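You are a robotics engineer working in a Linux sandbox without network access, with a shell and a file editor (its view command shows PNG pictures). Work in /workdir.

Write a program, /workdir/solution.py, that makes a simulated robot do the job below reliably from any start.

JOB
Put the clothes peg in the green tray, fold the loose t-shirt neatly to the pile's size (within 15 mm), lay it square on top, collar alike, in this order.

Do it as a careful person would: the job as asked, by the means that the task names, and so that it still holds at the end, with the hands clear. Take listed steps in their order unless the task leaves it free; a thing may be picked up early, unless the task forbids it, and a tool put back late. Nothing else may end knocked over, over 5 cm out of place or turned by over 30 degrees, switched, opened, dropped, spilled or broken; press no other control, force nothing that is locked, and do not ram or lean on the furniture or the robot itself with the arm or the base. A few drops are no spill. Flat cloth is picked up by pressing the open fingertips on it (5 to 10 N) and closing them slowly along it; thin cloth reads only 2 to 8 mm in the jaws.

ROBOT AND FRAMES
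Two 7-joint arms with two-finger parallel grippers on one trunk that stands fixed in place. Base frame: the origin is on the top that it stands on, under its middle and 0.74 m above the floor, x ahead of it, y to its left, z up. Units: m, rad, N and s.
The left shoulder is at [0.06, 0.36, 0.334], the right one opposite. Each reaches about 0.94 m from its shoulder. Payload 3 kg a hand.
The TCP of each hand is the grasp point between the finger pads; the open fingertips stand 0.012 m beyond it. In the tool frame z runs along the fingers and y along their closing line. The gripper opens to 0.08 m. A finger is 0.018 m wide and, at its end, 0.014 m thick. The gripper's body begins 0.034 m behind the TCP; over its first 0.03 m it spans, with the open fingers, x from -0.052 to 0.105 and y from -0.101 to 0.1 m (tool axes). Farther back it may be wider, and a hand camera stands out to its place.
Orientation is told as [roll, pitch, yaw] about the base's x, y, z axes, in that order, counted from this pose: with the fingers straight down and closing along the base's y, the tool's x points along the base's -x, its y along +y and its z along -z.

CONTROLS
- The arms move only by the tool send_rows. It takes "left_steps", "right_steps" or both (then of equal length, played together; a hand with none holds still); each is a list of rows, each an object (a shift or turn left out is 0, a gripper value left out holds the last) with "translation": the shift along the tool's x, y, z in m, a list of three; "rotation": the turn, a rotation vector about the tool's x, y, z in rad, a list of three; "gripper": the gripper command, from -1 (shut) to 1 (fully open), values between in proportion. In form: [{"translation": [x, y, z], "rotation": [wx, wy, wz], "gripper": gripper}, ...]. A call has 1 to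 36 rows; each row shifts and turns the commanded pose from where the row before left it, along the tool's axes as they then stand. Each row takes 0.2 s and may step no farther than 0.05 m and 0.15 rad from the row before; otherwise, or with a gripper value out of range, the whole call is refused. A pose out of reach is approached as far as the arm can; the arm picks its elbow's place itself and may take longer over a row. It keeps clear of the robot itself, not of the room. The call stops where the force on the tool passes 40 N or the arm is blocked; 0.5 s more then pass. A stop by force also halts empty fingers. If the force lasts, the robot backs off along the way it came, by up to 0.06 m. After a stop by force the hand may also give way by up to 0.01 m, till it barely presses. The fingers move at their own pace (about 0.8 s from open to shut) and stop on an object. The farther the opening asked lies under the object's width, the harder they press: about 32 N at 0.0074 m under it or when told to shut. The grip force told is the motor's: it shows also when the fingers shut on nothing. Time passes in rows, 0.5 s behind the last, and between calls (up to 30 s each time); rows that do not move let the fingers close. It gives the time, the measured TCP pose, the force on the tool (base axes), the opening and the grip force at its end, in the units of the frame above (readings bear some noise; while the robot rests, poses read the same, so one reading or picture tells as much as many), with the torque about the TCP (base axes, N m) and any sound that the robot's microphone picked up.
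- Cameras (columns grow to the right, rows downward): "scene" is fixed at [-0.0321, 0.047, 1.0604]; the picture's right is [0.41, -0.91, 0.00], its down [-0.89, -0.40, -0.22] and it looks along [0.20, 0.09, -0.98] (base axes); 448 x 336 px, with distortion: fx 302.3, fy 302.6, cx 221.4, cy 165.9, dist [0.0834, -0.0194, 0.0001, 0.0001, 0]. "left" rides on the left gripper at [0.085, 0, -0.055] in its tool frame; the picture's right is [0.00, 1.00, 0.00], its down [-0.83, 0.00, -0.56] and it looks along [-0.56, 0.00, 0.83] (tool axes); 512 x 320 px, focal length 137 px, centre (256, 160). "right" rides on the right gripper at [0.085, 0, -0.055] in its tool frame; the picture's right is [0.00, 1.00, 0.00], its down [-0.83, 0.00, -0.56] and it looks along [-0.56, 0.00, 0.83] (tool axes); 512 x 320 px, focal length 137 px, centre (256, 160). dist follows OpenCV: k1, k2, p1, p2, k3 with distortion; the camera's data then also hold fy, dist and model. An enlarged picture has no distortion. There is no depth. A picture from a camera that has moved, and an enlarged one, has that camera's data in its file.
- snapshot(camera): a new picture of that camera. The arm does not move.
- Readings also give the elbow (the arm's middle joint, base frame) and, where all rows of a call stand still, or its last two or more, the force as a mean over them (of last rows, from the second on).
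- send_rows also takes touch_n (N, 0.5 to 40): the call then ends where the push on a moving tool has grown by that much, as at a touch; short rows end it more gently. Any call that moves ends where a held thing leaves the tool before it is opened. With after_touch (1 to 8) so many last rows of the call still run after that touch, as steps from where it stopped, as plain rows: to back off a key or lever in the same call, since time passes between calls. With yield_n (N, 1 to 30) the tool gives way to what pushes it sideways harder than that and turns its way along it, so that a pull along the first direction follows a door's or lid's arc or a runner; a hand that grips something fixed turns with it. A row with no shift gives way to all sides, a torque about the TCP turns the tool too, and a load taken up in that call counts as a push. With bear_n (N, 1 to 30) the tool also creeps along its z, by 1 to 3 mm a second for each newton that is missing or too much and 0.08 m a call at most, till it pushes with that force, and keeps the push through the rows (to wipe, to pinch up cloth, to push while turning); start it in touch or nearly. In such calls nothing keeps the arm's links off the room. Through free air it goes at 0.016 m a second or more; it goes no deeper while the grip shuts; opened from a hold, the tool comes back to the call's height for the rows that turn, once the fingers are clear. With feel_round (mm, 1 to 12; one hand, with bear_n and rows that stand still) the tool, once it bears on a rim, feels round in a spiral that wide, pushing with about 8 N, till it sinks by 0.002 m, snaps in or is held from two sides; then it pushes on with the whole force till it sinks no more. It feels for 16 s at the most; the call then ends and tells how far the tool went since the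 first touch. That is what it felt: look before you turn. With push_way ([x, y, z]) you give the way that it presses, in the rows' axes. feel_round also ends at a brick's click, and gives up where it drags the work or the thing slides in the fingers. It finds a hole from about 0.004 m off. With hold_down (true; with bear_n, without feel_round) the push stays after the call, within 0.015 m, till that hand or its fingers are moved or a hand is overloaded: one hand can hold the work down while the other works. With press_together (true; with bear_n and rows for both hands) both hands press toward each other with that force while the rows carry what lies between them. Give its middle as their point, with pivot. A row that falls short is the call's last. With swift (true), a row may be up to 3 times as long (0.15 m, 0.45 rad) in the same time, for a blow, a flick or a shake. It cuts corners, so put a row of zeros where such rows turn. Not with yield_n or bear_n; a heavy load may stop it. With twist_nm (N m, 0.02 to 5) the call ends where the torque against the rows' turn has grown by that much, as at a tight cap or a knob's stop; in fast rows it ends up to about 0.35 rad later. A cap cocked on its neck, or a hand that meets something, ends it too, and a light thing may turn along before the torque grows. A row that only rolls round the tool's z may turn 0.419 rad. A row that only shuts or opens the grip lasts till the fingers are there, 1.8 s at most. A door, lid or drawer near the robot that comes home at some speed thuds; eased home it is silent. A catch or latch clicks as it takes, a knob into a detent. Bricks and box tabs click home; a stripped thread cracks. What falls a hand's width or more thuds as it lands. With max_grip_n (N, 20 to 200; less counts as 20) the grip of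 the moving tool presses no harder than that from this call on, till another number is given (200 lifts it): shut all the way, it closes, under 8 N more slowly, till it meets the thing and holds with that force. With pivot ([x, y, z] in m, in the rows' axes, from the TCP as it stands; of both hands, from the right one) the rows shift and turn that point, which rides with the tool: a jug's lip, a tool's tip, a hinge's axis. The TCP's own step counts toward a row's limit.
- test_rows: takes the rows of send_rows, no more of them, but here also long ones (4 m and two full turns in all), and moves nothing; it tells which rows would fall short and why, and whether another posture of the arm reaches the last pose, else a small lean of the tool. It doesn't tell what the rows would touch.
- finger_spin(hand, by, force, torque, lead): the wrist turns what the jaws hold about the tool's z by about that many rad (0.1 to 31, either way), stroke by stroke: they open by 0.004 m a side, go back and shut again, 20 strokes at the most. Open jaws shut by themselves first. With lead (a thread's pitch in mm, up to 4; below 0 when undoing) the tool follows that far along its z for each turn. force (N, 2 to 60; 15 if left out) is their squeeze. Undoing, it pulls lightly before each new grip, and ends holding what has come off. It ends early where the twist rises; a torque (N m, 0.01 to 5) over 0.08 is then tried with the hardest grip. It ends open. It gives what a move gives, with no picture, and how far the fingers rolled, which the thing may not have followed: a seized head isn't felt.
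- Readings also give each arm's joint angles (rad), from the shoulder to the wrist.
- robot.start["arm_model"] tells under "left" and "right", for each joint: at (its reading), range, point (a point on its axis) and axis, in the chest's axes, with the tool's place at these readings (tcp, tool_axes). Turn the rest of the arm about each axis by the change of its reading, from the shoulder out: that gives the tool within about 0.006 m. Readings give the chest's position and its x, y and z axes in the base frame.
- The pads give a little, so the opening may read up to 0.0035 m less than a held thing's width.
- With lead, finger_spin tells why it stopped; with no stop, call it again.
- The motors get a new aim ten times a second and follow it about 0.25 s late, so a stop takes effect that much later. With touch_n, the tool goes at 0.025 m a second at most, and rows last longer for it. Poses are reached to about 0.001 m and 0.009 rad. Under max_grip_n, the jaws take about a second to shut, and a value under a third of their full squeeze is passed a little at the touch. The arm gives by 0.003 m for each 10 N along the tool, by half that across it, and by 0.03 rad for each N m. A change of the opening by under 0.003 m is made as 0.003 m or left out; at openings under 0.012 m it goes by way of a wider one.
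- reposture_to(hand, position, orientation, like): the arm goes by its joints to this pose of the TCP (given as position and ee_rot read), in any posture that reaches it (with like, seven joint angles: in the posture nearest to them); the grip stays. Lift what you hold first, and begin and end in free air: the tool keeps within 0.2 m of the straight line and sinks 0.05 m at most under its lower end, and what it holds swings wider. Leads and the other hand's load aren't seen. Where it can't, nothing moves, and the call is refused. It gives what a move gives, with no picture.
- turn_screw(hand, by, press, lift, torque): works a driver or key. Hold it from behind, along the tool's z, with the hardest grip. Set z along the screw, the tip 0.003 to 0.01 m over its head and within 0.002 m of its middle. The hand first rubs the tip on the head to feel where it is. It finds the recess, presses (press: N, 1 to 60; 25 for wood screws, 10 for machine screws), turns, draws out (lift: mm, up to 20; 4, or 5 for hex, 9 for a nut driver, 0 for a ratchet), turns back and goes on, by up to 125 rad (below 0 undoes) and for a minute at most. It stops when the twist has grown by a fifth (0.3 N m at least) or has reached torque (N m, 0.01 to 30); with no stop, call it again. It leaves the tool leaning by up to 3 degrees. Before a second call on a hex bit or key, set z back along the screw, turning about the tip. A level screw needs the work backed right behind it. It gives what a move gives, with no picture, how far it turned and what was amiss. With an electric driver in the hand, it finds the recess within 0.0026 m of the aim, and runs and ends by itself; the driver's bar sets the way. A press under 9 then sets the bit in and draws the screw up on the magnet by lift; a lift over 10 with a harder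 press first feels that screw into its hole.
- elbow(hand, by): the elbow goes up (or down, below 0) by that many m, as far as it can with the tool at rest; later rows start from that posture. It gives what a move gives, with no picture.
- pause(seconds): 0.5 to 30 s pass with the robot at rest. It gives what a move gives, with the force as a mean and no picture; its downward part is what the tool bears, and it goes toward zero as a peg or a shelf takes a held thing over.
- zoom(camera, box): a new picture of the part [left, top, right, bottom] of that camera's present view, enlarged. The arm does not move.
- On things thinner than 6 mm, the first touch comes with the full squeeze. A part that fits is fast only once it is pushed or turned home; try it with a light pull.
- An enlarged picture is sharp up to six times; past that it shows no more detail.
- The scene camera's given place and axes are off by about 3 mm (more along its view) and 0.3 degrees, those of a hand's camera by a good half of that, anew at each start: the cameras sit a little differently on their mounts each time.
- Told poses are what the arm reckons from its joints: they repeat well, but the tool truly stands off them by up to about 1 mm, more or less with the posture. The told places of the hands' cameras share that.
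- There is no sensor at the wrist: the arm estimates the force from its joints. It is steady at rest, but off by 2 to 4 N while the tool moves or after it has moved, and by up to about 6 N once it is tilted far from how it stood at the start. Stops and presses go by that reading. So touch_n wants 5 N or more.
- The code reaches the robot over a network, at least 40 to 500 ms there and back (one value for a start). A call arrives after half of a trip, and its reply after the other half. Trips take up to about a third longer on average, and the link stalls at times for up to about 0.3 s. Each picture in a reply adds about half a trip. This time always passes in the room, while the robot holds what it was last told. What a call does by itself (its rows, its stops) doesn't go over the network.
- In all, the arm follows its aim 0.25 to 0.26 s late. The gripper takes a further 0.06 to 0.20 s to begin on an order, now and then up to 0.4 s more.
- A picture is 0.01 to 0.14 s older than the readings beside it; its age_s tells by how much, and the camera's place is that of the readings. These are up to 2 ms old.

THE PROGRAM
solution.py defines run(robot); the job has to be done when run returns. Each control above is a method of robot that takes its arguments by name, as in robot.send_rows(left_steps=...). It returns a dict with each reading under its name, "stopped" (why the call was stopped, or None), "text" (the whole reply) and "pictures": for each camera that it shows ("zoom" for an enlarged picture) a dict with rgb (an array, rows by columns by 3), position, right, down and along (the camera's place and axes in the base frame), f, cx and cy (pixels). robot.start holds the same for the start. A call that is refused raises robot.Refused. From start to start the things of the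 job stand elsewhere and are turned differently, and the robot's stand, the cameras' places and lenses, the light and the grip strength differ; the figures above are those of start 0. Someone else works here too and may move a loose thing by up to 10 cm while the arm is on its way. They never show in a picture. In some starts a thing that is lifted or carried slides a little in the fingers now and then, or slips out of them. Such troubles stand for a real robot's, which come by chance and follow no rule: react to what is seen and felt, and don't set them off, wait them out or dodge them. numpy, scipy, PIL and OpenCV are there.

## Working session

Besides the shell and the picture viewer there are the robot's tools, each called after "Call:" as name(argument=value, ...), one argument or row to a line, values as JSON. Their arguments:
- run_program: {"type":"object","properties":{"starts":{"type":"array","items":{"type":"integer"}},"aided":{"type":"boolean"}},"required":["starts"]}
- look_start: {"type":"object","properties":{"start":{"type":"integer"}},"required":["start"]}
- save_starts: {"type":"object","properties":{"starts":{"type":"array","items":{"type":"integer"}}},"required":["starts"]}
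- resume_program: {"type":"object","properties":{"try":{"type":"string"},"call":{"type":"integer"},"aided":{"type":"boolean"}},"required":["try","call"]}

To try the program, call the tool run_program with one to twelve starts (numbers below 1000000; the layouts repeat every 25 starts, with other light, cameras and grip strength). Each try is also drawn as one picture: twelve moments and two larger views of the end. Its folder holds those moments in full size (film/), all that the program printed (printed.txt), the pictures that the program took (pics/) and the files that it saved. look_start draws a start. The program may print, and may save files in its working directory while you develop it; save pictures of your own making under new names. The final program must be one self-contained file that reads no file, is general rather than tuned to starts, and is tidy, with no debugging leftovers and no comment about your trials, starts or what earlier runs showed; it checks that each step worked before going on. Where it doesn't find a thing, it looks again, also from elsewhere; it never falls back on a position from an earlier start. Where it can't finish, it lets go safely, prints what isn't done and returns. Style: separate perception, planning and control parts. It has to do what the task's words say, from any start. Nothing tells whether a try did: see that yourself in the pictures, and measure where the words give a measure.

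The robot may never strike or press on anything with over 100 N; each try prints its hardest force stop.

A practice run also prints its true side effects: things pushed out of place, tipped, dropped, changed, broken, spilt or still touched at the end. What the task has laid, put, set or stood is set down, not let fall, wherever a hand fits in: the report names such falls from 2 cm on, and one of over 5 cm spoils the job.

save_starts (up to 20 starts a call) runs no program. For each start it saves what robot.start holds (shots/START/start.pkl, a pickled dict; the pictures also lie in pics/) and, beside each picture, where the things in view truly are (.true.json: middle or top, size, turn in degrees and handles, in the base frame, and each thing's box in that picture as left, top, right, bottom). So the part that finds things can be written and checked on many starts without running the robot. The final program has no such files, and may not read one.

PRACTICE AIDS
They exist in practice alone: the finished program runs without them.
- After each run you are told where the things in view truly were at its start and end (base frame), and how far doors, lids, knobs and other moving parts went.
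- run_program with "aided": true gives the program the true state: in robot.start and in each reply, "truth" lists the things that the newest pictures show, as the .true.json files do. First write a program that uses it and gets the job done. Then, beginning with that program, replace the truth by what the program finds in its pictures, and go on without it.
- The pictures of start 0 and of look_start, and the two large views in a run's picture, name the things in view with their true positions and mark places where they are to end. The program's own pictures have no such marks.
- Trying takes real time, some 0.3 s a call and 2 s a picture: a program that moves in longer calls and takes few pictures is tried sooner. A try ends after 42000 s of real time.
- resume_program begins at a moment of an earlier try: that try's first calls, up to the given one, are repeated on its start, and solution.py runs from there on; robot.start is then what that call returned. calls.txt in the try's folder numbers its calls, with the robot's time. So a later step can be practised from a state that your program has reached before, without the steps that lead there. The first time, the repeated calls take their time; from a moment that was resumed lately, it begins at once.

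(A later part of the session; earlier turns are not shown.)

View /workdir/dev/a.png

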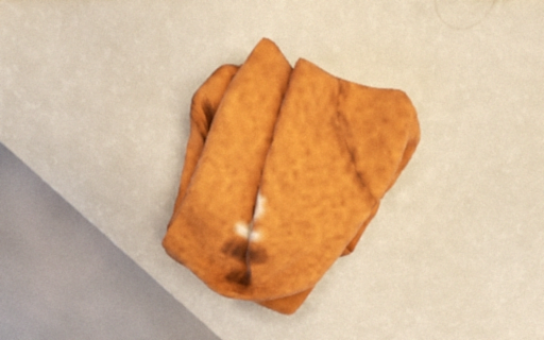

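```bash
cd /workdir; wc -l src/*.py dev/*.py; cat src/10_geom.py src/20_see.py
```

```text
    95 src/10_geom.py
   228 src/20_see.py
   143 src/30_cloth.py
   309 src/40_arm.py
   427 src/50_plan.py
   243 src/60_control.py
   304 src/70_job.py
    19 dev/balls.py
    81 dev/base.py
    11 dev/calls.py
    12 dev/ev.py
    24 dev/ev2.py
    16 dev/exp.py
    10 dev/expB.py
    52 dev/explib.py
    94 dev/fake.py
     3 dev/fk.py
     3 dev/fk55.py
    16 dev/fs.py
   121 dev/hooks.py
    19 dev/kin.py
    38 dev/lib.py
    27 dev/logbot.py
    68 dev/mini.py
    16 dev/mont.py
    16 dev/post.py
    27 dev/reachmap.py
    21 dev/room_truth.py
    43 dev/search.py
    10 dev/sheet.py
     8 dev/sheet2.py
     9 dev/sheet3.py
    16 dev/st.py
     9 dev/t.py
    19 dev/t1.py
     8 dev/t2.py
    14 dev/t3.py
    21 dev/t4.py
    25 dev/t5.py
    13 dev/t6.py
    12 dev/tr.py
    19 dev/truthroom.py
    12 dev/tv.py
    23 dev/util.py
    14 dev/x1.py
     8 dev/xm.py
     5 dev/zs.py
  2731 total
import collections
import heapq
import itertools
import math

import cv2
import numpy as np
from scipy import ndimage, optimize
from scipy.spatial.transform import Rotation

cv2.setNumThreads(1)

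HANDS = ("left", "right")
OTHER = {"left": "right", "right": "left"}
SHOULDER = {"left": np.array([0.06, 0.36]), "right": np.array([0.06, -0.36])}
FINGERS_DOWN = np.diag([-1.0, 1.0, -1.0])
FULL_OPENING = 0.08


class Trouble(Exception):
    """A step did not work out; the message says which."""


class NoRoom(Trouble):
    """A step could not be planned; nothing was touched."""


# ================================================================ geometry

def unit(v):
    v = np.asarray(v, float)
    return v / np.maximum(np.linalg.norm(v, axis=-1, keepdims=True), 1e-9)


def heading(v):
    v = np.asarray(v)
    return np.arctan2(v[..., 1], v[..., 0])


def direction(angle):
    return np.stack([np.cos(angle), np.sin(angle)], -1)


def left_of(v):
    return np.asarray(v)[..., ::-1] * [-1, 1]


def wrap(angle, period=2 * math.pi):
    return (angle + period / 2) % period - period / 2


def dist(a, b):
    return np.linalg.norm(np.asarray(a, float) - b, axis=-1)


def turn_2d(angle):
    c, s = math.cos(angle), math.sin(angle)
    return np.array([[c, -s], [s, c]])


def pose(xy, z, yaw, pitch=0.0, roll=0.0):
    """A hand's pose: x, y, z, roll, pitch, yaw."""
    return np.array([xy[0], xy[1], z, roll, pitch, yaw], float)


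def raised(hand_pose, z):
    return np.r_[hand_pose[:2], z, hand_pose[3:]]


def tool_axes(angles):
    angles = np.asarray(angles, float)
    turns = Rotation.from_euler("xyz", angles.reshape(-1, 3)).as_matrix()
    return turns.reshape(angles.shape + (3,)) @ FINGERS_DOWN


class Box:
    """A rectangle on the table: centre, heading of its first axis, size along both axes, height."""

    def __init__(self, centre, angle, size, height=0.0):
        self.centre, self.angle = np.array(centre, float), float(angle)
        self.size, self.height = np.array(size, float), height

    def local(self, points):
        return (np.asarray(points) - self.centre) @ turn_2d(self.angle)

    def world(self, points):
        return np.asarray(points) @ turn_2d(self.angle).T + self.centre

    def corners(self):
        return self.world(np.array([[1, 1], [-1, 1], [-1, -1], [1, -1]]) * self.size / 2)

    def gap(self, points):
        """Distance from the outline, below 0 inside."""
        over = np.abs(self.local(points)) - self.size / 2
        return np.linalg.norm(np.maximum(over, 0), axis=-1) + np.minimum(over.max(-1), 0)


# ================================================================ perception: pictures

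CLOTH_WARMTH = 0.25
WORK_AREA = Box((0.25, 0.0), 0.0, (0.5, 0.7))


def project(picture, points):
    """Columns and rows at which points show in a picture, and whether they do."""
    ray = points - np.asarray(picture["position"])
    depth = np.maximum(ray @ picture["along"], 1e-6)
    x, y = ray @ picture["right"] / depth, ray @ picture["down"] / depth
    valid = np.ones(x.shape, bool)
    if picture.get("dist") is not None:
        k1, k2, p1, p2, k3 = picture["dist"]
        r2 = x * x + y * y
        valid, radial = r2 < 2, 1 + r2 * (k1 + r2 * (k2 + r2 * k3))
        x, y = x * radial + 2 * p1 * x * y + p2 * (r2 + 2 * x * x), y * radial + p1 * (r2 + 2 * y * y) + 2 * p2 * x * y
    column, row = picture["cx"] + picture["f"] * x, picture["cy"] + picture.get("fy", picture["f"]) * y
    rows, columns = picture["rgb"].shape[:2]
    valid &= (column > 1) & (column < columns - 2) & (row > 1) & (row < rows - 2)
    return np.where(valid, column, -9).astype("f4"), np.where(valid, row, -9).astype("f4"), valid


def window(picture, spot, radius):
    """The part of a picture that shows a round area of the table, as left, top, right and bottom; or None."""
    rim = spot + radius * direction(np.linspace(0, 2 * math.pi, 60))[:, None] * np.linspace(0, 1, 12)[:, None]
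    columns, rows, valid = project(picture, np.insert(rim, 2, 0.0, axis=-1))
    if valid.sum() < 100:
        return None
    return [int(columns[valid].min()), int(rows[valid].min()), int(columns[valid].max()) + 1, int(rows[valid].max()) + 1]


def disc(radius):
    return cv2.getStructuringElement(cv2.MORPH_ELLIPSE, (2 * round(radius) + 1,) * 2)


class TopView:
    """A picture redrawn as seen from straight above, true to scale at one height, with the table's colour as white."""

    def __init__(self, picture, area, z=0.0, step=0.002):
        self.area, self.step = area, step
        self.local = np.stack(np.meshgrid(*[np.arange(-s / 2, s / 2, step) for s in area.size], indexing="ij"), -1)
        self.points = area.world(self.local)
        columns, rows, self.seen = project(picture, np.insert(self.points, 2, z, axis=-1))
        rgb = cv2.remap(np.asarray(picture["rgb"], "f4"), columns, rows, cv2.INTER_LINEAR) + 4
        pale = self.seen & (rgb.min(-1) > 0.55 * rgb.max(-1)) & (rgb.max(-1) > 70)
        near = pale & (WORK_AREA.gap(self.points) < 0.1)
        sample = near if near.sum() > 200 else pale
        self.tint = rgb / (np.median(rgb[sample], 0) if sample.any() else 180)
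        red, green, blue = np.moveaxis(self.tint, -1, 0)
        self.brightness = self.tint.mean(-1)
        self.warmth = np.where(self.seen, (red - blue) / (red + blue), 0)
        self.greenness = np.where(self.seen, (green - np.maximum(red, blue)) / (green + red), 0)

    def opened(self, mask, radius):
        return cv2.morphologyEx(mask.astype("u1"), cv2.MORPH_OPEN, disc(radius / self.step)) > 0

    def closed(self, mask, radius):
        return cv2.morphologyEx(mask.astype("u1"), cv2.MORPH_CLOSE, disc(radius / self.step)) > 0

    def grown(self, mask, radius):
        return cv2.dilate(mask.astype("u1"), disc(radius / self.step)) > 0

    def blobs(self, mask, least_area):
        """The connected parts of a mask with their holes filled, the largest first."""
        labels, count = ndimage.label(ndimage.binary_fill_holes(mask))
        areas = np.bincount(labels.ravel(), minlength=count + 1) * self.step ** 2
        return [labels == i for i in np.argsort(-areas) if i and areas[i] >= least_area]

    def outline(self, mask):
        contours = cv2.findContours(mask.astype("u1"), cv2.RETR_EXTERNAL, cv2.CHAIN_APPROX_NONE)[0]
        columns, rows = max(contours, key=len)[:, 0].T
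        return self.points[rows, columns]


def box_around(points, angle=None, height=0.0):
    """The smallest box round points, with the long side first unless the heading of its first axis is given."""
    if angle is None:
        _, size, degrees = cv2.minAreaRect(np.asarray(points, "f4"))
        angle = math.radians(degrees + (90 if size[1] > size[0] else 0))
    local = points @ turn_2d(angle)
    low, high = local.min(0), local.max(0)
    return Box(turn_2d(angle) @ (low + high) / 2, angle, high - low, height)


def long_axis(points):
    return float(heading(np.linalg.eigh(np.cov(points.T))[1][:, 1]))


# ================================================================ perception: the table and the things on it

PEG_SIZE, PEG_HEIGHT, TRAY_HEIGHT, PILE_HEIGHT, UNKNOWN_HEIGHT = (0.074, 0.011), 0.017, 0.028, 0.042, 0.15


class Survey:
    """Many pictures laid over each other on the plane of the table."""

    def __init__(self, pictures):
        self.views = [TopView(picture, Box((0.3, 0.0), 0.0, (1.9, 2.3)), 0.0, 0.005) for picture in pictures]
        self.grid, self.points = self.views[0], self.views[0].points
        for view, picture in zip(self.views, pictures):
            view.seen &= dist(view.points, picture["position"][:2]) < 2.4 * picture["position"][2]
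        self.count = sum(view.seen.astype(int) for view in self.views)

    def share(self, test):
        """For each point, the share of the pictures showing it in which it passes a test."""
        return sum((test(view) & view.seen).astype(int) for view in self.views) / np.maximum(self.count, 1)

    def table(self):
        """The box whose sides lie on long, straight steps from bright to dark. It holds the robot's feet."""
        slope = 0
        for view in self.views:
            level = ndimage.gaussian_filter(np.log(view.brightness), 1.0)
            steps = np.stack(np.gradient(level), -1) * ~view.grown(~view.seen, 0.025)[..., None]
            slope = slope + steps / np.maximum(np.linalg.norm(steps, axis=-1, keepdims=True), 0.03)
        slope = slope / np.sqrt(np.maximum(self.count, 1))[..., None]
        strong = np.linalg.norm(slope, axis=-1) > 0.3
        points, slope, feet = self.points[strong], slope[strong], np.array([POST_FOOT, *SHOULDER.values()])

        def edge(angle, keep=True, beyond=0.04):
            out = direction(angle)
            inwards = np.clip(-slope @ out, 0, None) * (np.abs(slope @ left_of(out)) < 0.4 * np.abs(slope @ out)) * keep
            votes, at = np.histogram(points @ out, np.arange((feet @ out).max() + beyond, 1.6, 0.002), weights=inwards)
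            votes = ndimage.gaussian_filter1d(votes, 2.0)
            return votes.max(), at[votes.argmax()] + 0.001

        angles, within = np.radians(np.arange(0, 90, 0.5)), [True] * 4
        for _ in range(3):
            around = lambda angle: [edge(angle + i * math.pi / 2, within[i - 1] & within[i - 3]) for i in range(4)]
            angle = max(angles, key=lambda angle: sum(votes for votes, _ in around(angle)))
            reach = np.array([at for _, at in around(angle)])
            within = [points @ direction(angle + i * math.pi / 2) < reach[i] for i in range(4)]
            angles = angle + np.radians(np.linspace(-0.6, 0.6, 9))
        return Box(turn_2d(angle) @ (reach[:2] - reach[2:]) / 2, angle, reach[:2] + reach[2:])

    def tray_spot(self, table):
        green = (self.share(lambda view: view.greenness > 0.1) > 0.5) & (table.gap(self.points) < 0)
        blobs = self.grid.blobs(self.grid.opened(green, 0.02), 0.004)
        return self.points[blobs[0]].mean(0) if blobs else None

    def cloth_spots(self, table):
        """The middles of the two broadest patches of cloth."""
        cloth = (self.share(lambda view: view.warmth > CLOTH_WARMTH) >= 0.5) & (table.gap(self.points) < 0.02)
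        depth = ndimage.distance_transform_edt(ndimage.binary_fill_holes(cloth)) * self.grid.step
        spots = []
        while len(spots) < 2 and depth.max() > 0.04:
            spots.append(self.points[np.unravel_index(depth.argmax(), depth.shape)])
            depth[dist(self.points, spots[-1]) < 0.15] = 0
        return spots

    def other_things(self, table, known):
        """Boxes round whatever else stands on the table, told by marks that show there from every side."""
        def marked(view):
            detail = np.abs(view.tint - ndimage.gaussian_filter(view.tint, (2, 2, 0))).max(-1)
            return view.closed((detail > 0.1) & (table.gap(view.points) < -0.015), 0.035)

        things = (self.share(marked) > 0.7) & (self.count > 1)
        for centre, radius in [(POST_FOOT, 0.2), *[(base, 0.2) for base in SHOULDER.values()], *known]:
            things &= dist(self.points, centre) > radius
        boxes = [box_around(self.points[blob], table.angle, UNKNOWN_HEIGHT)
                 for blob in self.grid.blobs(self.grid.opened(things, 0.015), 0.004)]
        return [Box(box.centre, box.angle, box.size + 0.03, box.height) for box in boxes]


def around(spot, size, angle=0.0):
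    return Box(spot, angle, (size, size))


def nearest_blob(view, blobs, spot):
    return min(blobs, key=lambda blob: dist(view.points[blob].mean(0), spot), default=None)


def find_tray(picture, spot):
    view = TopView(picture, around(spot, 0.4), TRAY_HEIGHT)
    blob = nearest_blob(view, view.blobs(view.opened(view.closed(view.greenness > 0.06, 0.008), 0.006), 0.007), spot)
    if blob is None or (view.grown(blob, 0.004) & ~view.seen).any():
        return None
    return box_around(view.points[blob], height=TRAY_HEIGHT)


def find_pile(picture, spot, height=PILE_HEIGHT):
    """The box round a folded shirt, its first axis toward the collar, and the share of the box that the shirt fills."""
    view = TopView(picture, around(spot, 0.5), height - PILE_HEIGHT / 2, 0.001)
    cloth = ndimage.binary_fill_holes(view.warmth > CLOTH_WARMTH)
    depth = ndimage.distance_transform_edt(cloth) * view.step
    core = nearest_blob(view, view.blobs(depth > 0.055, 1e-4), spot)
    if core is None:
        return None, 0.0
    blob = cloth & (ndimage.distance_transform_edt(~core) * view.step < 0.09)
    blob = view.blobs(view.opened(blob, 0.008), 0)[0]
    if (view.grown(blob, 0.003) & ~view.seen).any():
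        return None, 0.0
    points = view.points[blob]
    box = box_around(points, height=height)
    for _ in range(2):
        along, across = box.local(view.outline(blob)).T
        sides = [(np.abs(along) < 0.35 * box.size[0]) & (sign * across > 0) for sign in (1, -1)]
        slope = np.mean([np.polyfit(along[side], across[side], 1)[0] for side in sides])
        box = box_around(points, box.angle + slope, height)
    along = box.local(points)[:, 0]
    if along[np.abs(along) > box.size[0] / 2 - 0.02].mean() > 0:
        box.angle = wrap(box.angle + math.pi)
    return box, len(points) * view.step ** 2 / box.size.prod()


def find_peg(picture, area, allowed, z=0.0):
    """The peg as a tan bar in an area, among the points allowed; None if there is no such bar."""
    view = TopView(picture, area, z + 0.8 * PEG_HEIGHT)
    cloth = view.grown(sum(view.blobs(view.warmth > CLOTH_WARMTH + 0.13, 0.002), ~view.seen), 0.006)
    tan = np.clip(view.warmth, 0, 0.25) * (view.brightness > 0.3) * (view.greenness < 0.03)
    free, offsets = (~cloth).astype("f4"), np.stack(np.mgrid[-25:26, -25:26], -1) * view.step
    mean = lambda kernel: (cv2.filter2D(tan.astype("f4") * free, -1, kernel.astype("f4"))
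                           / np.maximum(cv2.filter2D(free, -1, kernel.astype("f4")), 0.6 * kernel.sum()))
    angles, scores = np.radians(np.arange(0, 180, 7.5)), []
    for angle in angles:
        along, across = np.moveaxis(offsets @ turn_2d(angle), -1, 0)
        inside = [mean((np.abs(across) < 0.004) & (np.abs(along - at) < 0.015)) for at in (-0.015, 0.015)]
        beside = [mean((np.abs(across - at) < 0.004) & (np.abs(along) < 0.03)) for at in (-0.017, 0.017)]
        scores.append(np.minimum(*inside) - np.maximum(*beside))
    scores = np.array(scores) * (view.seen & ~cloth & allowed(view.points))
    turn, *at = np.unravel_index(scores.argmax(), scores.shape)
    if scores.max() < 0.11:
        return None
    rough = Box(view.points[tuple(at)], area.angle + angles[turn], (PEG_SIZE[0] + 0.03, PEG_SIZE[1] + 0.012))
    points = view.points[(rough.gap(view.points) < 0) & ~cloth & (tan > tan[tuple(at)] - 0.5 * scores.max())]
    return Box(points.mean(0), long_axis(points), PEG_SIZE, PEG_HEIGHT) if len(points) > 40 else None
```

```bash
cd /workdir; cat src/30_cloth.py src/40_arm.py
```

```text
# ================================================================ perception: the loose shirt

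BODY_WIDTH, SHIRT_LENGTH = 0.318, 0.43
Corner = collections.namedtuple("Corner", "point inward angle")


def hidden_by(box, view, picture, z):
    """The part of a top view at height z that a box covers in the picture."""
    eye = np.asarray(picture["position"])
    corners = np.vstack([eye[:2] + (box.corners() - eye[:2]) * (eye[2] - z) / (eye[2] - h) for h in (0, box.height)])
    cells = (view.area.local(corners) + view.area.size / 2) / view.step
    mask = np.zeros(view.seen.shape, "u1")
    return cv2.fillConvexPoly(mask, cv2.convexHull(cells[:, ::-1].round().astype("i4")), 1) > 0


def find_cloth(picture, spot, room, z=0.004):
    """The largest patch of cloth on the table that is not the pile, or None."""
    view = TopView(picture, around(spot, 0.96), z)
    hidden = view.grown(hidden_by(room.pile, view, picture, z) | hidden_by(room.tray, view, picture, z), 0.008)
    plain = (view.warmth > CLOTH_WARMTH) & ~hidden & (room.table.gap(view.points) < 0.012)
    blobs = view.blobs(view.opened(view.closed(plain, 0.004), 0.003), 0.004)
    return Cloth(view, blobs[0], plain) if blobs else None


class Cloth:
    """The outline of a patch of cloth, running anticlockwise, and what can be told from it."""

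    def __init__(self, view, mask, plain):
        self.area, self.step = view.area, view.step
        self.outline = ndimage.gaussian_filter1d(view.outline(mask), 1.0, axis=0, mode="wrap")
        self.centre, self.size = view.points[mask].mean(0), mask.sum() * view.step ** 2
        if (left_of(self.outline - self.centre) * np.roll(self.outline - self.centre, -1, 0)).sum() < 0:
            self.outline = self.outline[::-1]
        self.whole = not (view.grown(mask, 0.006) & ~view.seen).any()
        self.shows_print = (view.opened(mask & ~plain, 0.004).sum() * view.step ** 2) > 3e-4
        self.depths = (ndimage.distance_transform_edt(mask) - ndimage.distance_transform_edt(~mask)).astype("f4") * view.step

    def depth(self, points):
        """How far points lie inside the outline; below 0 outside."""
        cells = (self.area.local(points) + self.area.size / 2) / self.step
        return ndimage.map_coordinates(self.depths, cells.reshape(-1, 2).T, order=1, mode="nearest").reshape(cells.shape[:-1])

    def farthest(self, way):
        return self.outline[np.argmax(self.outline @ way)]

    def corners(self, widest=2.45):
        span = round(0.03 / self.step)
        before, after = (np.roll(self.outline, shift, 0) - self.outline for shift in (span, -span))
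        angles = (heading(before) - heading(after)) % (2 * math.pi)
        sharpest = (angles == ndimage.minimum_filter1d(angles, span + 1, mode="wrap")) & (angles < widest)
        return [Corner(self.outline[i], direction(heading(after[i]) + angles[i] / 2), angles[i]) for i in np.flatnonzero(sharpest)]

    def hem(self):
        """The two corners between which a straight edge of the body's width runs, with straight sides; or None."""
        slants, lengths = np.linspace(-0.35, 0.35, 15), np.linspace(0.02, 0.17, 10)
        found = []
        for a, b in itertools.permutations([corner.point for corner in self.corners()], 2):
            if not 0.75 < dist(a, b) / BODY_WIDTH < 1.1:
                continue
            sides = direction(heading(b - a) + math.pi / 2 + slants)[:, None] * lengths[:, None]
            misfits = [np.abs(self.depth(end + sides)).mean(-1) + 0.006 * np.abs(slants) for end in (a, b)]
            inner = self.depth((a + b) / 2 + 0.09 * unit(left_of(b - a)))
            misfit = (np.abs(self.depth(np.linspace(a, b, 20))).mean() + sum(m.min() for m in misfits) / 2
                      + 0.01 * abs(slants[misfits[0].argmin()] - slants[misfits[1].argmin()])
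                      + 0.1 * abs(dist(a, b) - BODY_WIDTH))
            if inner > 0.05 and misfit < 0.025:
                found.append((misfit, a, b))
        return min(found, key=lambda option: option[0])[1:] if found else None


class Shape:
    """A patch of cloth measured along an axis that runs from the hem toward the collar; across is to its left."""

    def __init__(self, cloth, origin, angle):
        self.cloth, self.frame = cloth, Box(origin, angle, (0, 0))
        self.along, self.across = self.frame.local(cloth.outline).T

    def at(self, along, across):
        return self.frame.world([along, across])

    def edge(self, side, low, high):
        """Where one long edge lies across the axis, at even steps between two places along it."""
        near = np.abs(self.along - np.linspace(low, high, 9)[:, None]) < 0.004
        return side * np.where(near, side * self.across, 0).max(1)

    def middle(self, low, high):
        return (self.edge(1, low, high) + self.edge(-1, low, high)) / 2

    def width(self, low, high):
        return self.edge(1, low, high) - self.edge(-1, low, high)

    def end(self, side, low, high):
        """Where one end lies along the axis, at even steps between two places across it."""
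        near = np.abs(self.across - np.linspace(low, high, 9)[:, None]) < 0.004
        return side * np.where(near, side * self.along, -1).max(1)

    def neck(self, side=1):
        """The middle between the two tips of the collar at one end, along and across."""
        tips = [np.argmax(np.where(np.abs(self.across - 0.055 * sign) < 0.04,
                                   side * self.along + 0.2 * sign * self.across, -1)) for sign in (1, -1)]
        return self.along[tips].mean(), self.across[tips].mean()

    def centred(self, low, high):
        """The same cloth, measured along the middle between its long edges and from its near end on."""
        slope, offset = np.polyfit(np.linspace(low, high, 9), self.middle(low, high), 1)
        turned = Shape(self.cloth, self.at(0, offset), self.frame.angle + math.atan(slope))
        return Shape(self.cloth, turned.at(np.median(turned.end(-1, -0.07, 0.07)), 0), turned.frame.angle)


def spread_shape(cloth, hem):
    shape = Shape(cloth, (hem[0] + hem[1]) / 2, heading(hem[1] - hem[0]) + math.pi / 2).centred(0.03, 0.21)
    along, across = shape.neck()
    return Shape(cloth, shape.frame.centre, shape.frame.angle + np.clip(across / max(along, 0.2), -0.05, 0.05))


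def lies_flat(shape, tolerance):
    """Whether the body shows its full width and length, straight, with the shoulders out."""
    length, off_middle = shape.neck()
    sides = [np.abs(side * shape.edge(side, 0.03, 0.2) - BODY_WIDTH / 2).mean() for side in (1, -1)]
    shoulders = [side * shape.edge(side, 0.27, 0.34).mean() for side in (1, -1)]
    return (abs(length - SHIRT_LENGTH) < 1.5 * tolerance and abs(off_middle) < tolerance and max(sides) < tolerance
            and min(shoulders) > BODY_WIDTH / 2 - tolerance)


def tail_corner(cloth, drawn):
    """The last tip of cloth that has been drawn out in a direction."""
    tip = cloth.farthest(-drawn)
    corners = [corner for corner in cloth.corners(2.3) if (corner.point - tip) @ drawn < 0.025]
    return min(corners, key=lambda corner: corner.angle * 0.02 + corner.point @ drawn, default=Corner(tip, drawn, math.pi))


def sleeve_tips(cloth, held):
    """For a shirt that was laid down by two points across its body: the deepest corner and the held one far from it."""
    corners = cloth.corners(2.7)
    down = unit(left_of(held[1] - held[0]))
    down = down * np.sign((cloth.centre - held[0]) @ down)
    anchor = max(held, key=lambda point: dist(point, cloth.farthest(down)))
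    way = down + 0.8 * unit(sum(held) - 2 * anchor)
    near = min(corners, key=lambda corner: dist(corner.point, anchor) + 0.01 * corner.angle)
    deep = [corner for corner in corners if (corner.point - anchor) @ down > 0.12] or corners
    return near, max(deep, key=lambda corner: corner.point @ way - 0.02 * corner.angle)


# ================================================================ planning: arms

HAND_BALLS = np.array([(0.0, 0.0, -0.075, 0.055), (0.0, 0.065, -0.07, 0.042), (0.0, -0.065, -0.07, 0.042),
                       (0.08, 0.0, -0.065, 0.032), (0.0, 0.0, -0.14, 0.055), (0.0, 0.0, -0.22, 0.06)])
# Balls along the links: the joint they belong to, how far back along the link, how far inward along its axis, radius.
LINK_BALLS = np.array([(1, 0.0, 0.07, 0.06), (1, 0.0, -0.07, 0.06), (1, -0.12, 0.0, 0.058), (1, -0.23, 0.0, 0.058),
                       (3, 0.0, 0.056, 0.058), (3, 0.0, -0.056, 0.058), (5, 0.29, 0.0, 0.06), (5, 0.2, 0.04, 0.052),
                       (5, 0.1, 0.085, 0.042), (5, 0.0, 0.075, 0.055), (5, 0.0, 0.0, 0.055)])
BALL_RADII, LINKS = np.r_[LINK_BALLS[:, 3], HAND_BALLS[:, 3]], len(LINK_BALLS)
HAND_UNDERSIDE = np.array([(0.02, 0.1, -0.036), (-0.02, 0.1, -0.036), (0.02, -0.1, -0.036), (-0.02, -0.1, -0.036),
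                           (-0.052, 0.0, -0.036), (0.105, 0.02, -0.038), (0.105, -0.02, -0.038)])
POST_FOOT, POST_RADIUS, POST_LEAN, BASE_RADIUS = np.array([0.0, 0.0]), 0.045, 0.23, 0.085
COMFORT = 0.03

PINCHING = (0.0, 0.5, 0.2)
SETTING_DOWN = (0.25, 0.5, 0.35)
LOW = (0.45, 0.7, 0.5)
LEANING = (0.35, 0.7, 0.4)
ALOFT = (0.8, 0.9, 0.7)
RIGID = (0.0, 0.0, 0.0)


class Arm:
    """Kinematics of one arm, for many postures at once, and the least-motion rule by which it follows rows."""

    def __init__(self, hand, model, chest):
        self.sense = -1 if hand == "left" else 1
        self.shoulder = SHOULDER[hand]
        self.zero = np.array(model["at"])
        self.limits = np.array(model["range"])
        self.points = np.array(model["point"]) + chest
        self.axes = unit(model["axis"])
        self.skew = np.cross(np.eye(3), self.axes[:, None])
        self.tcp = np.array(model["tcp"]) + chest
        self.tool = np.array(model["tool_axes"]).T

    def forward(self, joints):
        """Points on the joints' axes, these axes, the TCP and the tool's axes."""
        change = (joints - self.zero)[..., None, None]
        steps = np.eye(3) + np.sin(change) * self.skew + (1 - np.cos(change)) * (self.skew @ self.skew)
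        turn, shift, points, axes = np.eye(3), np.zeros(joints.shape[:-1] + (3,)), [], []
        for i in range(7):
            points.append(turn @ self.points[i] + shift)
            turn = turn @ steps[..., i, :, :]
            axes.append(turn @ self.axes[i])
            shift = points[i] - turn @ self.points[i]
        return np.stack(points, -2), np.stack(axes, -2), turn @ self.tcp + shift, turn @ self.tool

    def follow(self, joints, position, goal_axes, rounds=2):
        for _ in range(rounds):
            points, axes, tcp, tool = self.forward(joints)
            jacobian = np.concatenate([np.cross(axes, tcp[..., None, :] - points), axes], -1)
            error = np.concatenate([position - tcp, np.cross(tool, goal_axes, axis=-2).sum(-1) / 2], -1)
            step = np.linalg.solve(jacobian.swapaxes(-1, -2) @ jacobian + 1e-4 * np.eye(6), error[..., None])
            step = (jacobian @ step)[..., 0]
            joints = joints + step / np.maximum(np.abs(step).max(-1, keepdims=True) / 0.4, 1)
        return joints

    def posture(self, poses):
        """Joint angles for these poses with the elbow up."""
        bearing = heading(poses[..., :2] - self.shoulder)
        joints = np.zeros(poses.shape[:-1] + (7,)) + [0, 0, 0, 2.1, 0, 1.04, 0]
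        joints[..., 0], joints[..., 6] = self.sense * bearing, self.sense * (bearing - poses[..., 5])
        return self.follow(joints, poses[..., :3], tool_axes(poses[..., 3:]), rounds=7)

    def pose_at(self, joints):
        _, _, tcp, tool = self.forward(joints)
        angles = Rotation.from_matrix(tool @ FINGERS_DOWN).as_euler("xyz")
        return np.r_[tcp, angles[:2], self.yaw_of(joints, angles[2])]

    def yaw_of(self, joints, yaw):
        """The yaw counted through as the wrist's joints have turned."""
        rough = self.sense * (joints[0] + joints[2] - joints[6] - joints[4] * math.cos(joints[5]))
        return rough + wrap(yaw - rough)

    def shape(self, joints):
        """Centres of the balls that stand in for links and hand, points under the hand's body, and the TCP."""
        points, axes, tcp, tool = self.forward(joints)
        joint, back, inward = LINK_BALLS[:, 0].astype(int), LINK_BALLS[:, 1:2], LINK_BALLS[:, 2:3]
        links = points[..., joint, :] + self.sense * (inward * axes[..., joint, :] - back * axes[..., np.minimum(joint + 1, 4), :])
        on_tool = lambda local: tcp[..., None, :] + local @ tool.swapaxes(-1, -2)
        return np.concatenate([links, on_tool(HAND_BALLS[:, :3])], -2), on_tool(HAND_UNDERSIDE), tcp


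def tip_rise(pitch):
    """How much higher a leaning hand has to be for its fingertips to stand as low as an upright one's."""
    return 0.009 * abs(math.sin(pitch)) - 0.012 * (1 - math.cos(pitch))


def cut(waypoints, counts):
    """Divides each leg of waypoints (..., n, 6) into that many equal steps; the first waypoint stays."""
    at = np.r_[0, np.concatenate([i + np.arange(1, n + 1) / n for i, n in enumerate(counts)] or [[]])]
    weights = np.maximum(1 - np.abs(at[:, None] - np.arange(waypoints.shape[-2])), 0)
    return weights @ waypoints


def steps_needed(paths, step, turn):
    legs = np.abs(np.diff(np.stack(list(paths)), axis=1))
    need = np.maximum(np.linalg.norm(legs[..., :3], axis=-1) / step, np.linalg.norm(legs[..., 3:], axis=-1) / turn)
    return np.maximum(np.ceil(need.max(0) - 0.01), 1).astype(int)


class ArmPlanner:
    """Chooses how the hands lean and turn along given paths so that the arms stay clear of everything."""

    def __init__(self, arms, room):
        self.arms, self.room = arms, room
        self.random = np.random.default_rng(0)

    def room_spare(self, hand, joints, balls, underside):
        """Room to spare (m) between one arm and the things around it, one figure per kind of thing."""
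        limits, flat, z = self.arms[hand].limits, balls[..., :2], balls[..., 2]
        column = lambda centre, top: np.hypot(dist(flat, centre), np.maximum(z - top, 0)) - BALL_RADII
        before_limit = np.minimum(joints - limits[:, 0], limits[:, 1] - joints) - 0.055
        spare = [self.room.wall_gap(flat) - BALL_RADII - 0.028,
                 column(POST_FOOT, 0.1) - 0.034,
                 np.hypot(flat[..., 0] + POST_LEAN * (z - 0.11), flat[..., 1]) - BALL_RADII - 0.036,
                 column(SHOULDER[OTHER[hand]], 0.3) - BASE_RADIUS - 0.018,
                 column(SHOULDER[hand], 0.34)[..., LINKS - 2:] - BASE_RADIUS - 0.022,
                 z[..., :LINKS] - BALL_RADII[:LINKS] - 0.05,
                 2 * (underside[..., 2] - 0.018),
                 np.minimum(0.2 * before_limit, 0.6 * before_limit)]
        for thing in self.room.things():
            spare.append(np.maximum(thing.gap(underside[..., :2]) - 0.02, 4 * (underside[..., 2] - thing.height - 0.004)))
            if thing.height > 0.08:
                spare.append(np.hypot(np.maximum(thing.gap(flat), 0), np.maximum(z - thing.height, 0)) - BALL_RADII - 0.02)
        return np.stack([s.min(-1) for s in spare], -1)

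    def spare(self, joints, goals=None):
        """Room to spare for postures of both arms; a TCP short of its goal counts as lack of room."""
        balls, parts = {}, []
        for hand in joints:
            balls[hand], underside, tcp = self.arms[hand].shape(joints[hand])
            if goals is None or hand in goals:
                parts.append(self.room_spare(hand, joints[hand], balls[hand], underside))
            if goals and hand in goals:
                short = dist(tcp, goals[hand])[..., None]
                parts.append(np.maximum(2 * COMFORT - 15 * short, 0.008 - 2 * short))
        if len(balls) == 2:
            a, b = balls.values()
            squares = (a * a).sum(-1)[..., None] + (b * b).sum(-1)[..., None, :] - 2 * a @ b.swapaxes(-1, -2)
            gaps = np.sqrt(np.maximum(squares, 0)) - BALL_RADII[:, None] - BALL_RADII
            parts.append(gaps.min((-1, -2))[..., None] - 0.012)
        shape = np.broadcast_shapes(*[p.shape[:-1] for p in parts])
        return np.concatenate([np.broadcast_to(p, shape + p.shape[-1:]) for p in parts], -1)

    def rehearse(self, joints, tracks):
        """Room to spare along tracks (tries, steps, 6). An arm without joints starts with its elbow up."""
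        trails = {hand: q for hand, q in joints.items() if hand not in tracks}
        for hand, track in tracks.items():
            arm, axes, trail = self.arms[hand], tool_axes(track[..., 3:]), []
            q = np.tile(joints[hand], (len(track), 1)) if hand in joints else arm.posture(track[:, 0])
            for i in range(track.shape[1]):
                q = arm.follow(q, track[:, i, :3], axes[:, i])
                trail.append(q)
            trails[hand] = np.stack(trail, 1)
        return self.spare(trails, {hand: track[..., :3] for hand, track in tracks.items()})

    def route(self, joints, paths, slack, twist=0.0, either_way=True):
        """Bends the waypoints' angles within slack, and turns each hand by up to twist over its whole path.

        With either_way, a hand without joints may also be half a turn round.
        Returns the waypoints and the least room to spare along them."""
        paths = {hand: np.array(path, float) for hand, path in paths.items()}
        slack, counts = np.array([*slack, (0, 0, twist)], float), steps_needed(paths.values(), 0.07, 0.35)
        options = []
        for hand, path in paths.items():
            turned = path[:, 5] - heading(path[:, :2] - SHOULDER[hand])
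            middle = round((0.78 * self.arms[hand].sense - turned.mean()) / math.pi - 0.5)
            options.append([0] if hand in joints else [m for m in (middle, middle + 1) if either_way or m % 2 == 0])
        turns = np.array(list(itertools.product(*options)))
        bends, weights = np.zeros(turns.shape + slack.shape), np.r_[np.ones(len(slack) - 1), 0.4 * len(slack)][:, None]
        for generation in itertools.count():
            tries = {hand: np.tile(path, (len(turns), 1, 1)) for hand, path in paths.items()}
            for i, hand in enumerate(paths):
                tries[hand][..., 3:5] *= 1 - 2 * (turns[:, i, None, None] % 2)
                tries[hand][..., 3:] += bends[:, i, :-1] * slack[:-1] + bends[:, i, -1:] * slack[-1]
                tries[hand][..., 5] += math.pi * turns[:, i, None]
            spare = self.rehearse(joints, {hand: cut(t, counts) for hand, t in tries.items()})
            lack = np.maximum(1 - spare / COMFORT, 0) ** 2 + 4 * np.maximum(0.2 - spare / COMFORT, 0) ** 2
            cost = lack.max(1).sum(-1) + lack.mean(1).sum(-1) + 0.6 * (weights * bends ** 2).sum((1, 3)).mean(-1)
            order = np.argsort(cost)[:12]
            least = float(spare[order[0]].min())
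            hopeless = least < -0.1 + 0.004 * generation and generation >= 4
            if cost[order[0]] < 0.15 or not slack.any() or hopeless or generation >= (8 if least > 0.008 else 18):
                return {hand: t[order[0]] for hand, t in tries.items()}, least
            parents = order[(self.random.random((72, len(paths))) ** 2 * len(order)).astype(int)]
            columns = np.arange(len(paths))
            noise = self.random.normal(size=(72, len(paths)) + slack.shape)
            noise[:, :, :-1] = ndimage.gaussian_filter1d(noise[:, :, :-1], 0.8, axis=2) + 0.5 * self.random.normal(
                size=noise[:, :, :1].shape)
            spread = 0.7 * 0.86 ** generation * self.random.random((72, len(paths), 1, 3))
            turns = np.concatenate([turns[order], turns[parents, columns]])
            bends = np.concatenate([bends[order], np.clip(0.97 * bends[parents, columns] + spread * noise, -1, 1)])

    def choose(self, moves, staying=None, enough=0.008, most=12):
        """The first of the moves that has enough room, or else the one with most.

        Returns it with its waypoints and the postures of the arms that have no part in it."""
        best = (-0.006, None)
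        for move in itertools.islice(moves, most):
            paths, slack = move.in_full()
            idle = staying or {hand: self.park(hand, paths[OTHER[hand]][1, :2]) for hand in HANDS if hand not in paths}
            route, spare = self.route(idle, paths, slack, move.twist, move.either_way)
            if spare > best[0]:
                best = (spare, (move, route, idle))
            if spare > enough:
                break
        if best[1] is None:
            raise NoRoom("there is no room for the arms to make a move")
        return best[1]

    def standing_spare(self, hand, poses):
        """Room to spare for one arm alone at each of many poses, with the wrist wound the better way."""
        poses = np.array(poses, float)
        bearing = heading(poses[..., :2] - SHOULDER[hand]) + 0.78 * self.arms[hand].sense
        poses[..., 5] = bearing + wrap(poses[..., 5] - bearing)
        return self.spare({hand: self.arms[hand].posture(poses)}, {hand: poses[..., :3]}).min(-1)

    def swing_spare(self, joints, hand, goal):
        """Least room to spare while one arm goes to a posture by its joints, leaving out tight ends."""
        trail = joints[hand] + np.linspace(0, 1, 21)[:, None] * (goal - joints[hand])
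        tcp = self.arms[hand].forward(trail)[2]
        spare = self.spare({**joints, hand: trail}, {hand: tcp})
        sag = tcp[:, 2].min() - min(tcp[0, 2], tcp[-1, 2], 0.13) + 0.04
        return min(float((spare - np.minimum(spare[[0, -1]].min(0) - 0.004, 0)).min()), sag)

    def park(self, hand, spot):
        """A posture that keeps the arm clear of the room and away from a spot on the table."""
        bearings = np.linspace(-2.2, 2.2, 23)
        poses = np.array([pose(SHOULDER[hand] + r * direction(b), 0.3, b) for b in bearings for r in (0.42, 0.52)])
        postures = self.arms[hand].posture(poses)
        spare = self.spare({hand: postures}, {hand: poses[:, :3]}).min(-1)
        outwards = -self.arms[hand].sense * wrap(poses[:, 5] - heading(spot - SHOULDER[hand]))
        return postures[np.argmax(40 * np.minimum(spare, COMFORT) - np.abs(outwards - 1.45))]

    def viewpoint(self, spot, height, hands, staying):
        """A hand and a posture in which its camera looks down on a spot, from as near that height as can be."""
        options = np.array(list(itertools.product(np.linspace(-1.5, 1.5, 7), (0.0, 0.06, 0.12), (0.0, 0.06, 0.12, 0.2, -0.06))))
        best = []
        for hand in hands:
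            bearing = heading(spot - SHOULDER[hand])
            poses = np.array([pose(spot + 0.04 * direction(bearing + turn) - back * direction(bearing), height - lower,
                                   bearing + turn, pitch=0.25) for turn, lower, back in options])
            postures = self.arms[hand].posture(poses)
            spare = self.spare({**staying, hand: postures}, {hand: poses[:, :3]}).min(-1)
            cost = np.abs(options) @ [0.02, 1.5, 1.0] - 30 * np.minimum(spare, COMFORT)
            best.append((cost.min(), hand, postures[cost.argmin()]))
        return min(best, key=lambda option: option[0])[1:]

    def way_out(self, joints, hand, start, height, wanted):
        """Waypoints on which a hand rises to a height and draws back till its arm has the room wanted."""
        shifts = np.vstack([(0, 0), *[reach * direction(np.arange(8) * math.pi / 4) for reach in (0.07, 0.15)]])
        first = raised(start, max(start[2], 0.08))
        paths = np.array([[start, first, pose(start[:2] + shift, height, start[5] + turn, lean * start[4], lean * start[3])]
                          for shift in shifts for lean in (1.0, 0.4) for turn in (0.0, 0.5, -0.5)])
        spare = self.rehearse(joints, {hand: cut(paths, [1, 5])})
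        on_way = (spare - np.minimum(spare[:, :1] - 0.004, 0)).min((1, 2))
        effort = np.abs(paths[:, 2] - raised(start, height)) @ [0.08, 0.08, 0, 0.005, 0.005, 0.008]
        return paths[np.argmax(2 * np.minimum(on_way, 0.004) + np.minimum(spare[:, -1].min(-1), wanted) - effort), 1:]

    def swing_path(self, hand, start, goal):
        """The waypoints that the hand passes when its arm goes from one posture to another by the joints."""
        return [self.arms[hand].pose_at(start + share * (goal - start)) for share in np.linspace(0.125, 1, 8)]

    def detours(self, hand, posture):
        """Postures higher than this one and swung away from the other arm."""
        arm = self.arms[hand]
        at = arm.pose_at(posture)
        bearing, reach = heading(at[:2] - arm.shoulder), np.clip(dist(at[:2], arm.shoulder), 0.4, 0.6)
        poses = np.array([pose(arm.shoulder + reach * direction(bearing - arm.sense * swing), 0.3,
                               bearing - arm.sense * swing + 0.7 * (at[5] - bearing)) for swing in (0.0, 0.5, 1.0)])
        postures = arm.posture(poses)
        return list(postures[self.spare({hand: postures}, {hand: poses[:, :3]}).min(-1) > 0])

    def transit(self, joints, goals, barred, least):
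        """The shortest series of one-arm swings (hand, posture) to the goals, or None; an arm without a goal stays."""
        stops = {hand: [joints[hand]] for hand in HANDS}
        for hand, goal in goals.items():
            if np.abs(goal - joints[hand]).max() > 0.03:
                stops[hand].append(goal)
        end = tuple(len(stops[hand]) - 1 for hand in HANDS)
        for hand in goals:
            stops[hand] += [detour for stop in stops[hand] for detour in self.detours(hand, stop)]
        postures = lambda state: {hand: stops[hand][i] for hand, i in zip(HANDS, state)}
        queue, reached = [(0.0, (0, 0), ())], set()
        while queue:
            cost, state, moves = heapq.heappop(queue)
            if state in reached:
                continue
            if moves:
                before, hand = moves[-1]
                goal = postures(state)[hand]
                if any(hand == h and np.abs(np.r_[before_q - np.r_[tuple(postures(before).values())], q - goal]).max() < 0.1
                       for h, before_q, q in barred) or self.swing_spare(postures(before), hand, goal) < least:
                    continue
            reached.add(state)
            if state == end:
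                states = [before for before, _ in moves[1:]] + [state]
                return [(hand, postures(after)[hand]) for (_, hand), after in zip(moves, states)]
            for side, hand in enumerate(HANDS):
                for i, stop in enumerate(stops[hand]):
                    after = (i, state[1]) if side == 0 else (state[0], i)
                    if after not in reached:
                        length = 1 + 0.2 * np.abs(stop - stops[hand][state[side]]).max()
                        heapq.heappush(queue, (cost + length, after, moves + ((state, hand),)))
        return None
```

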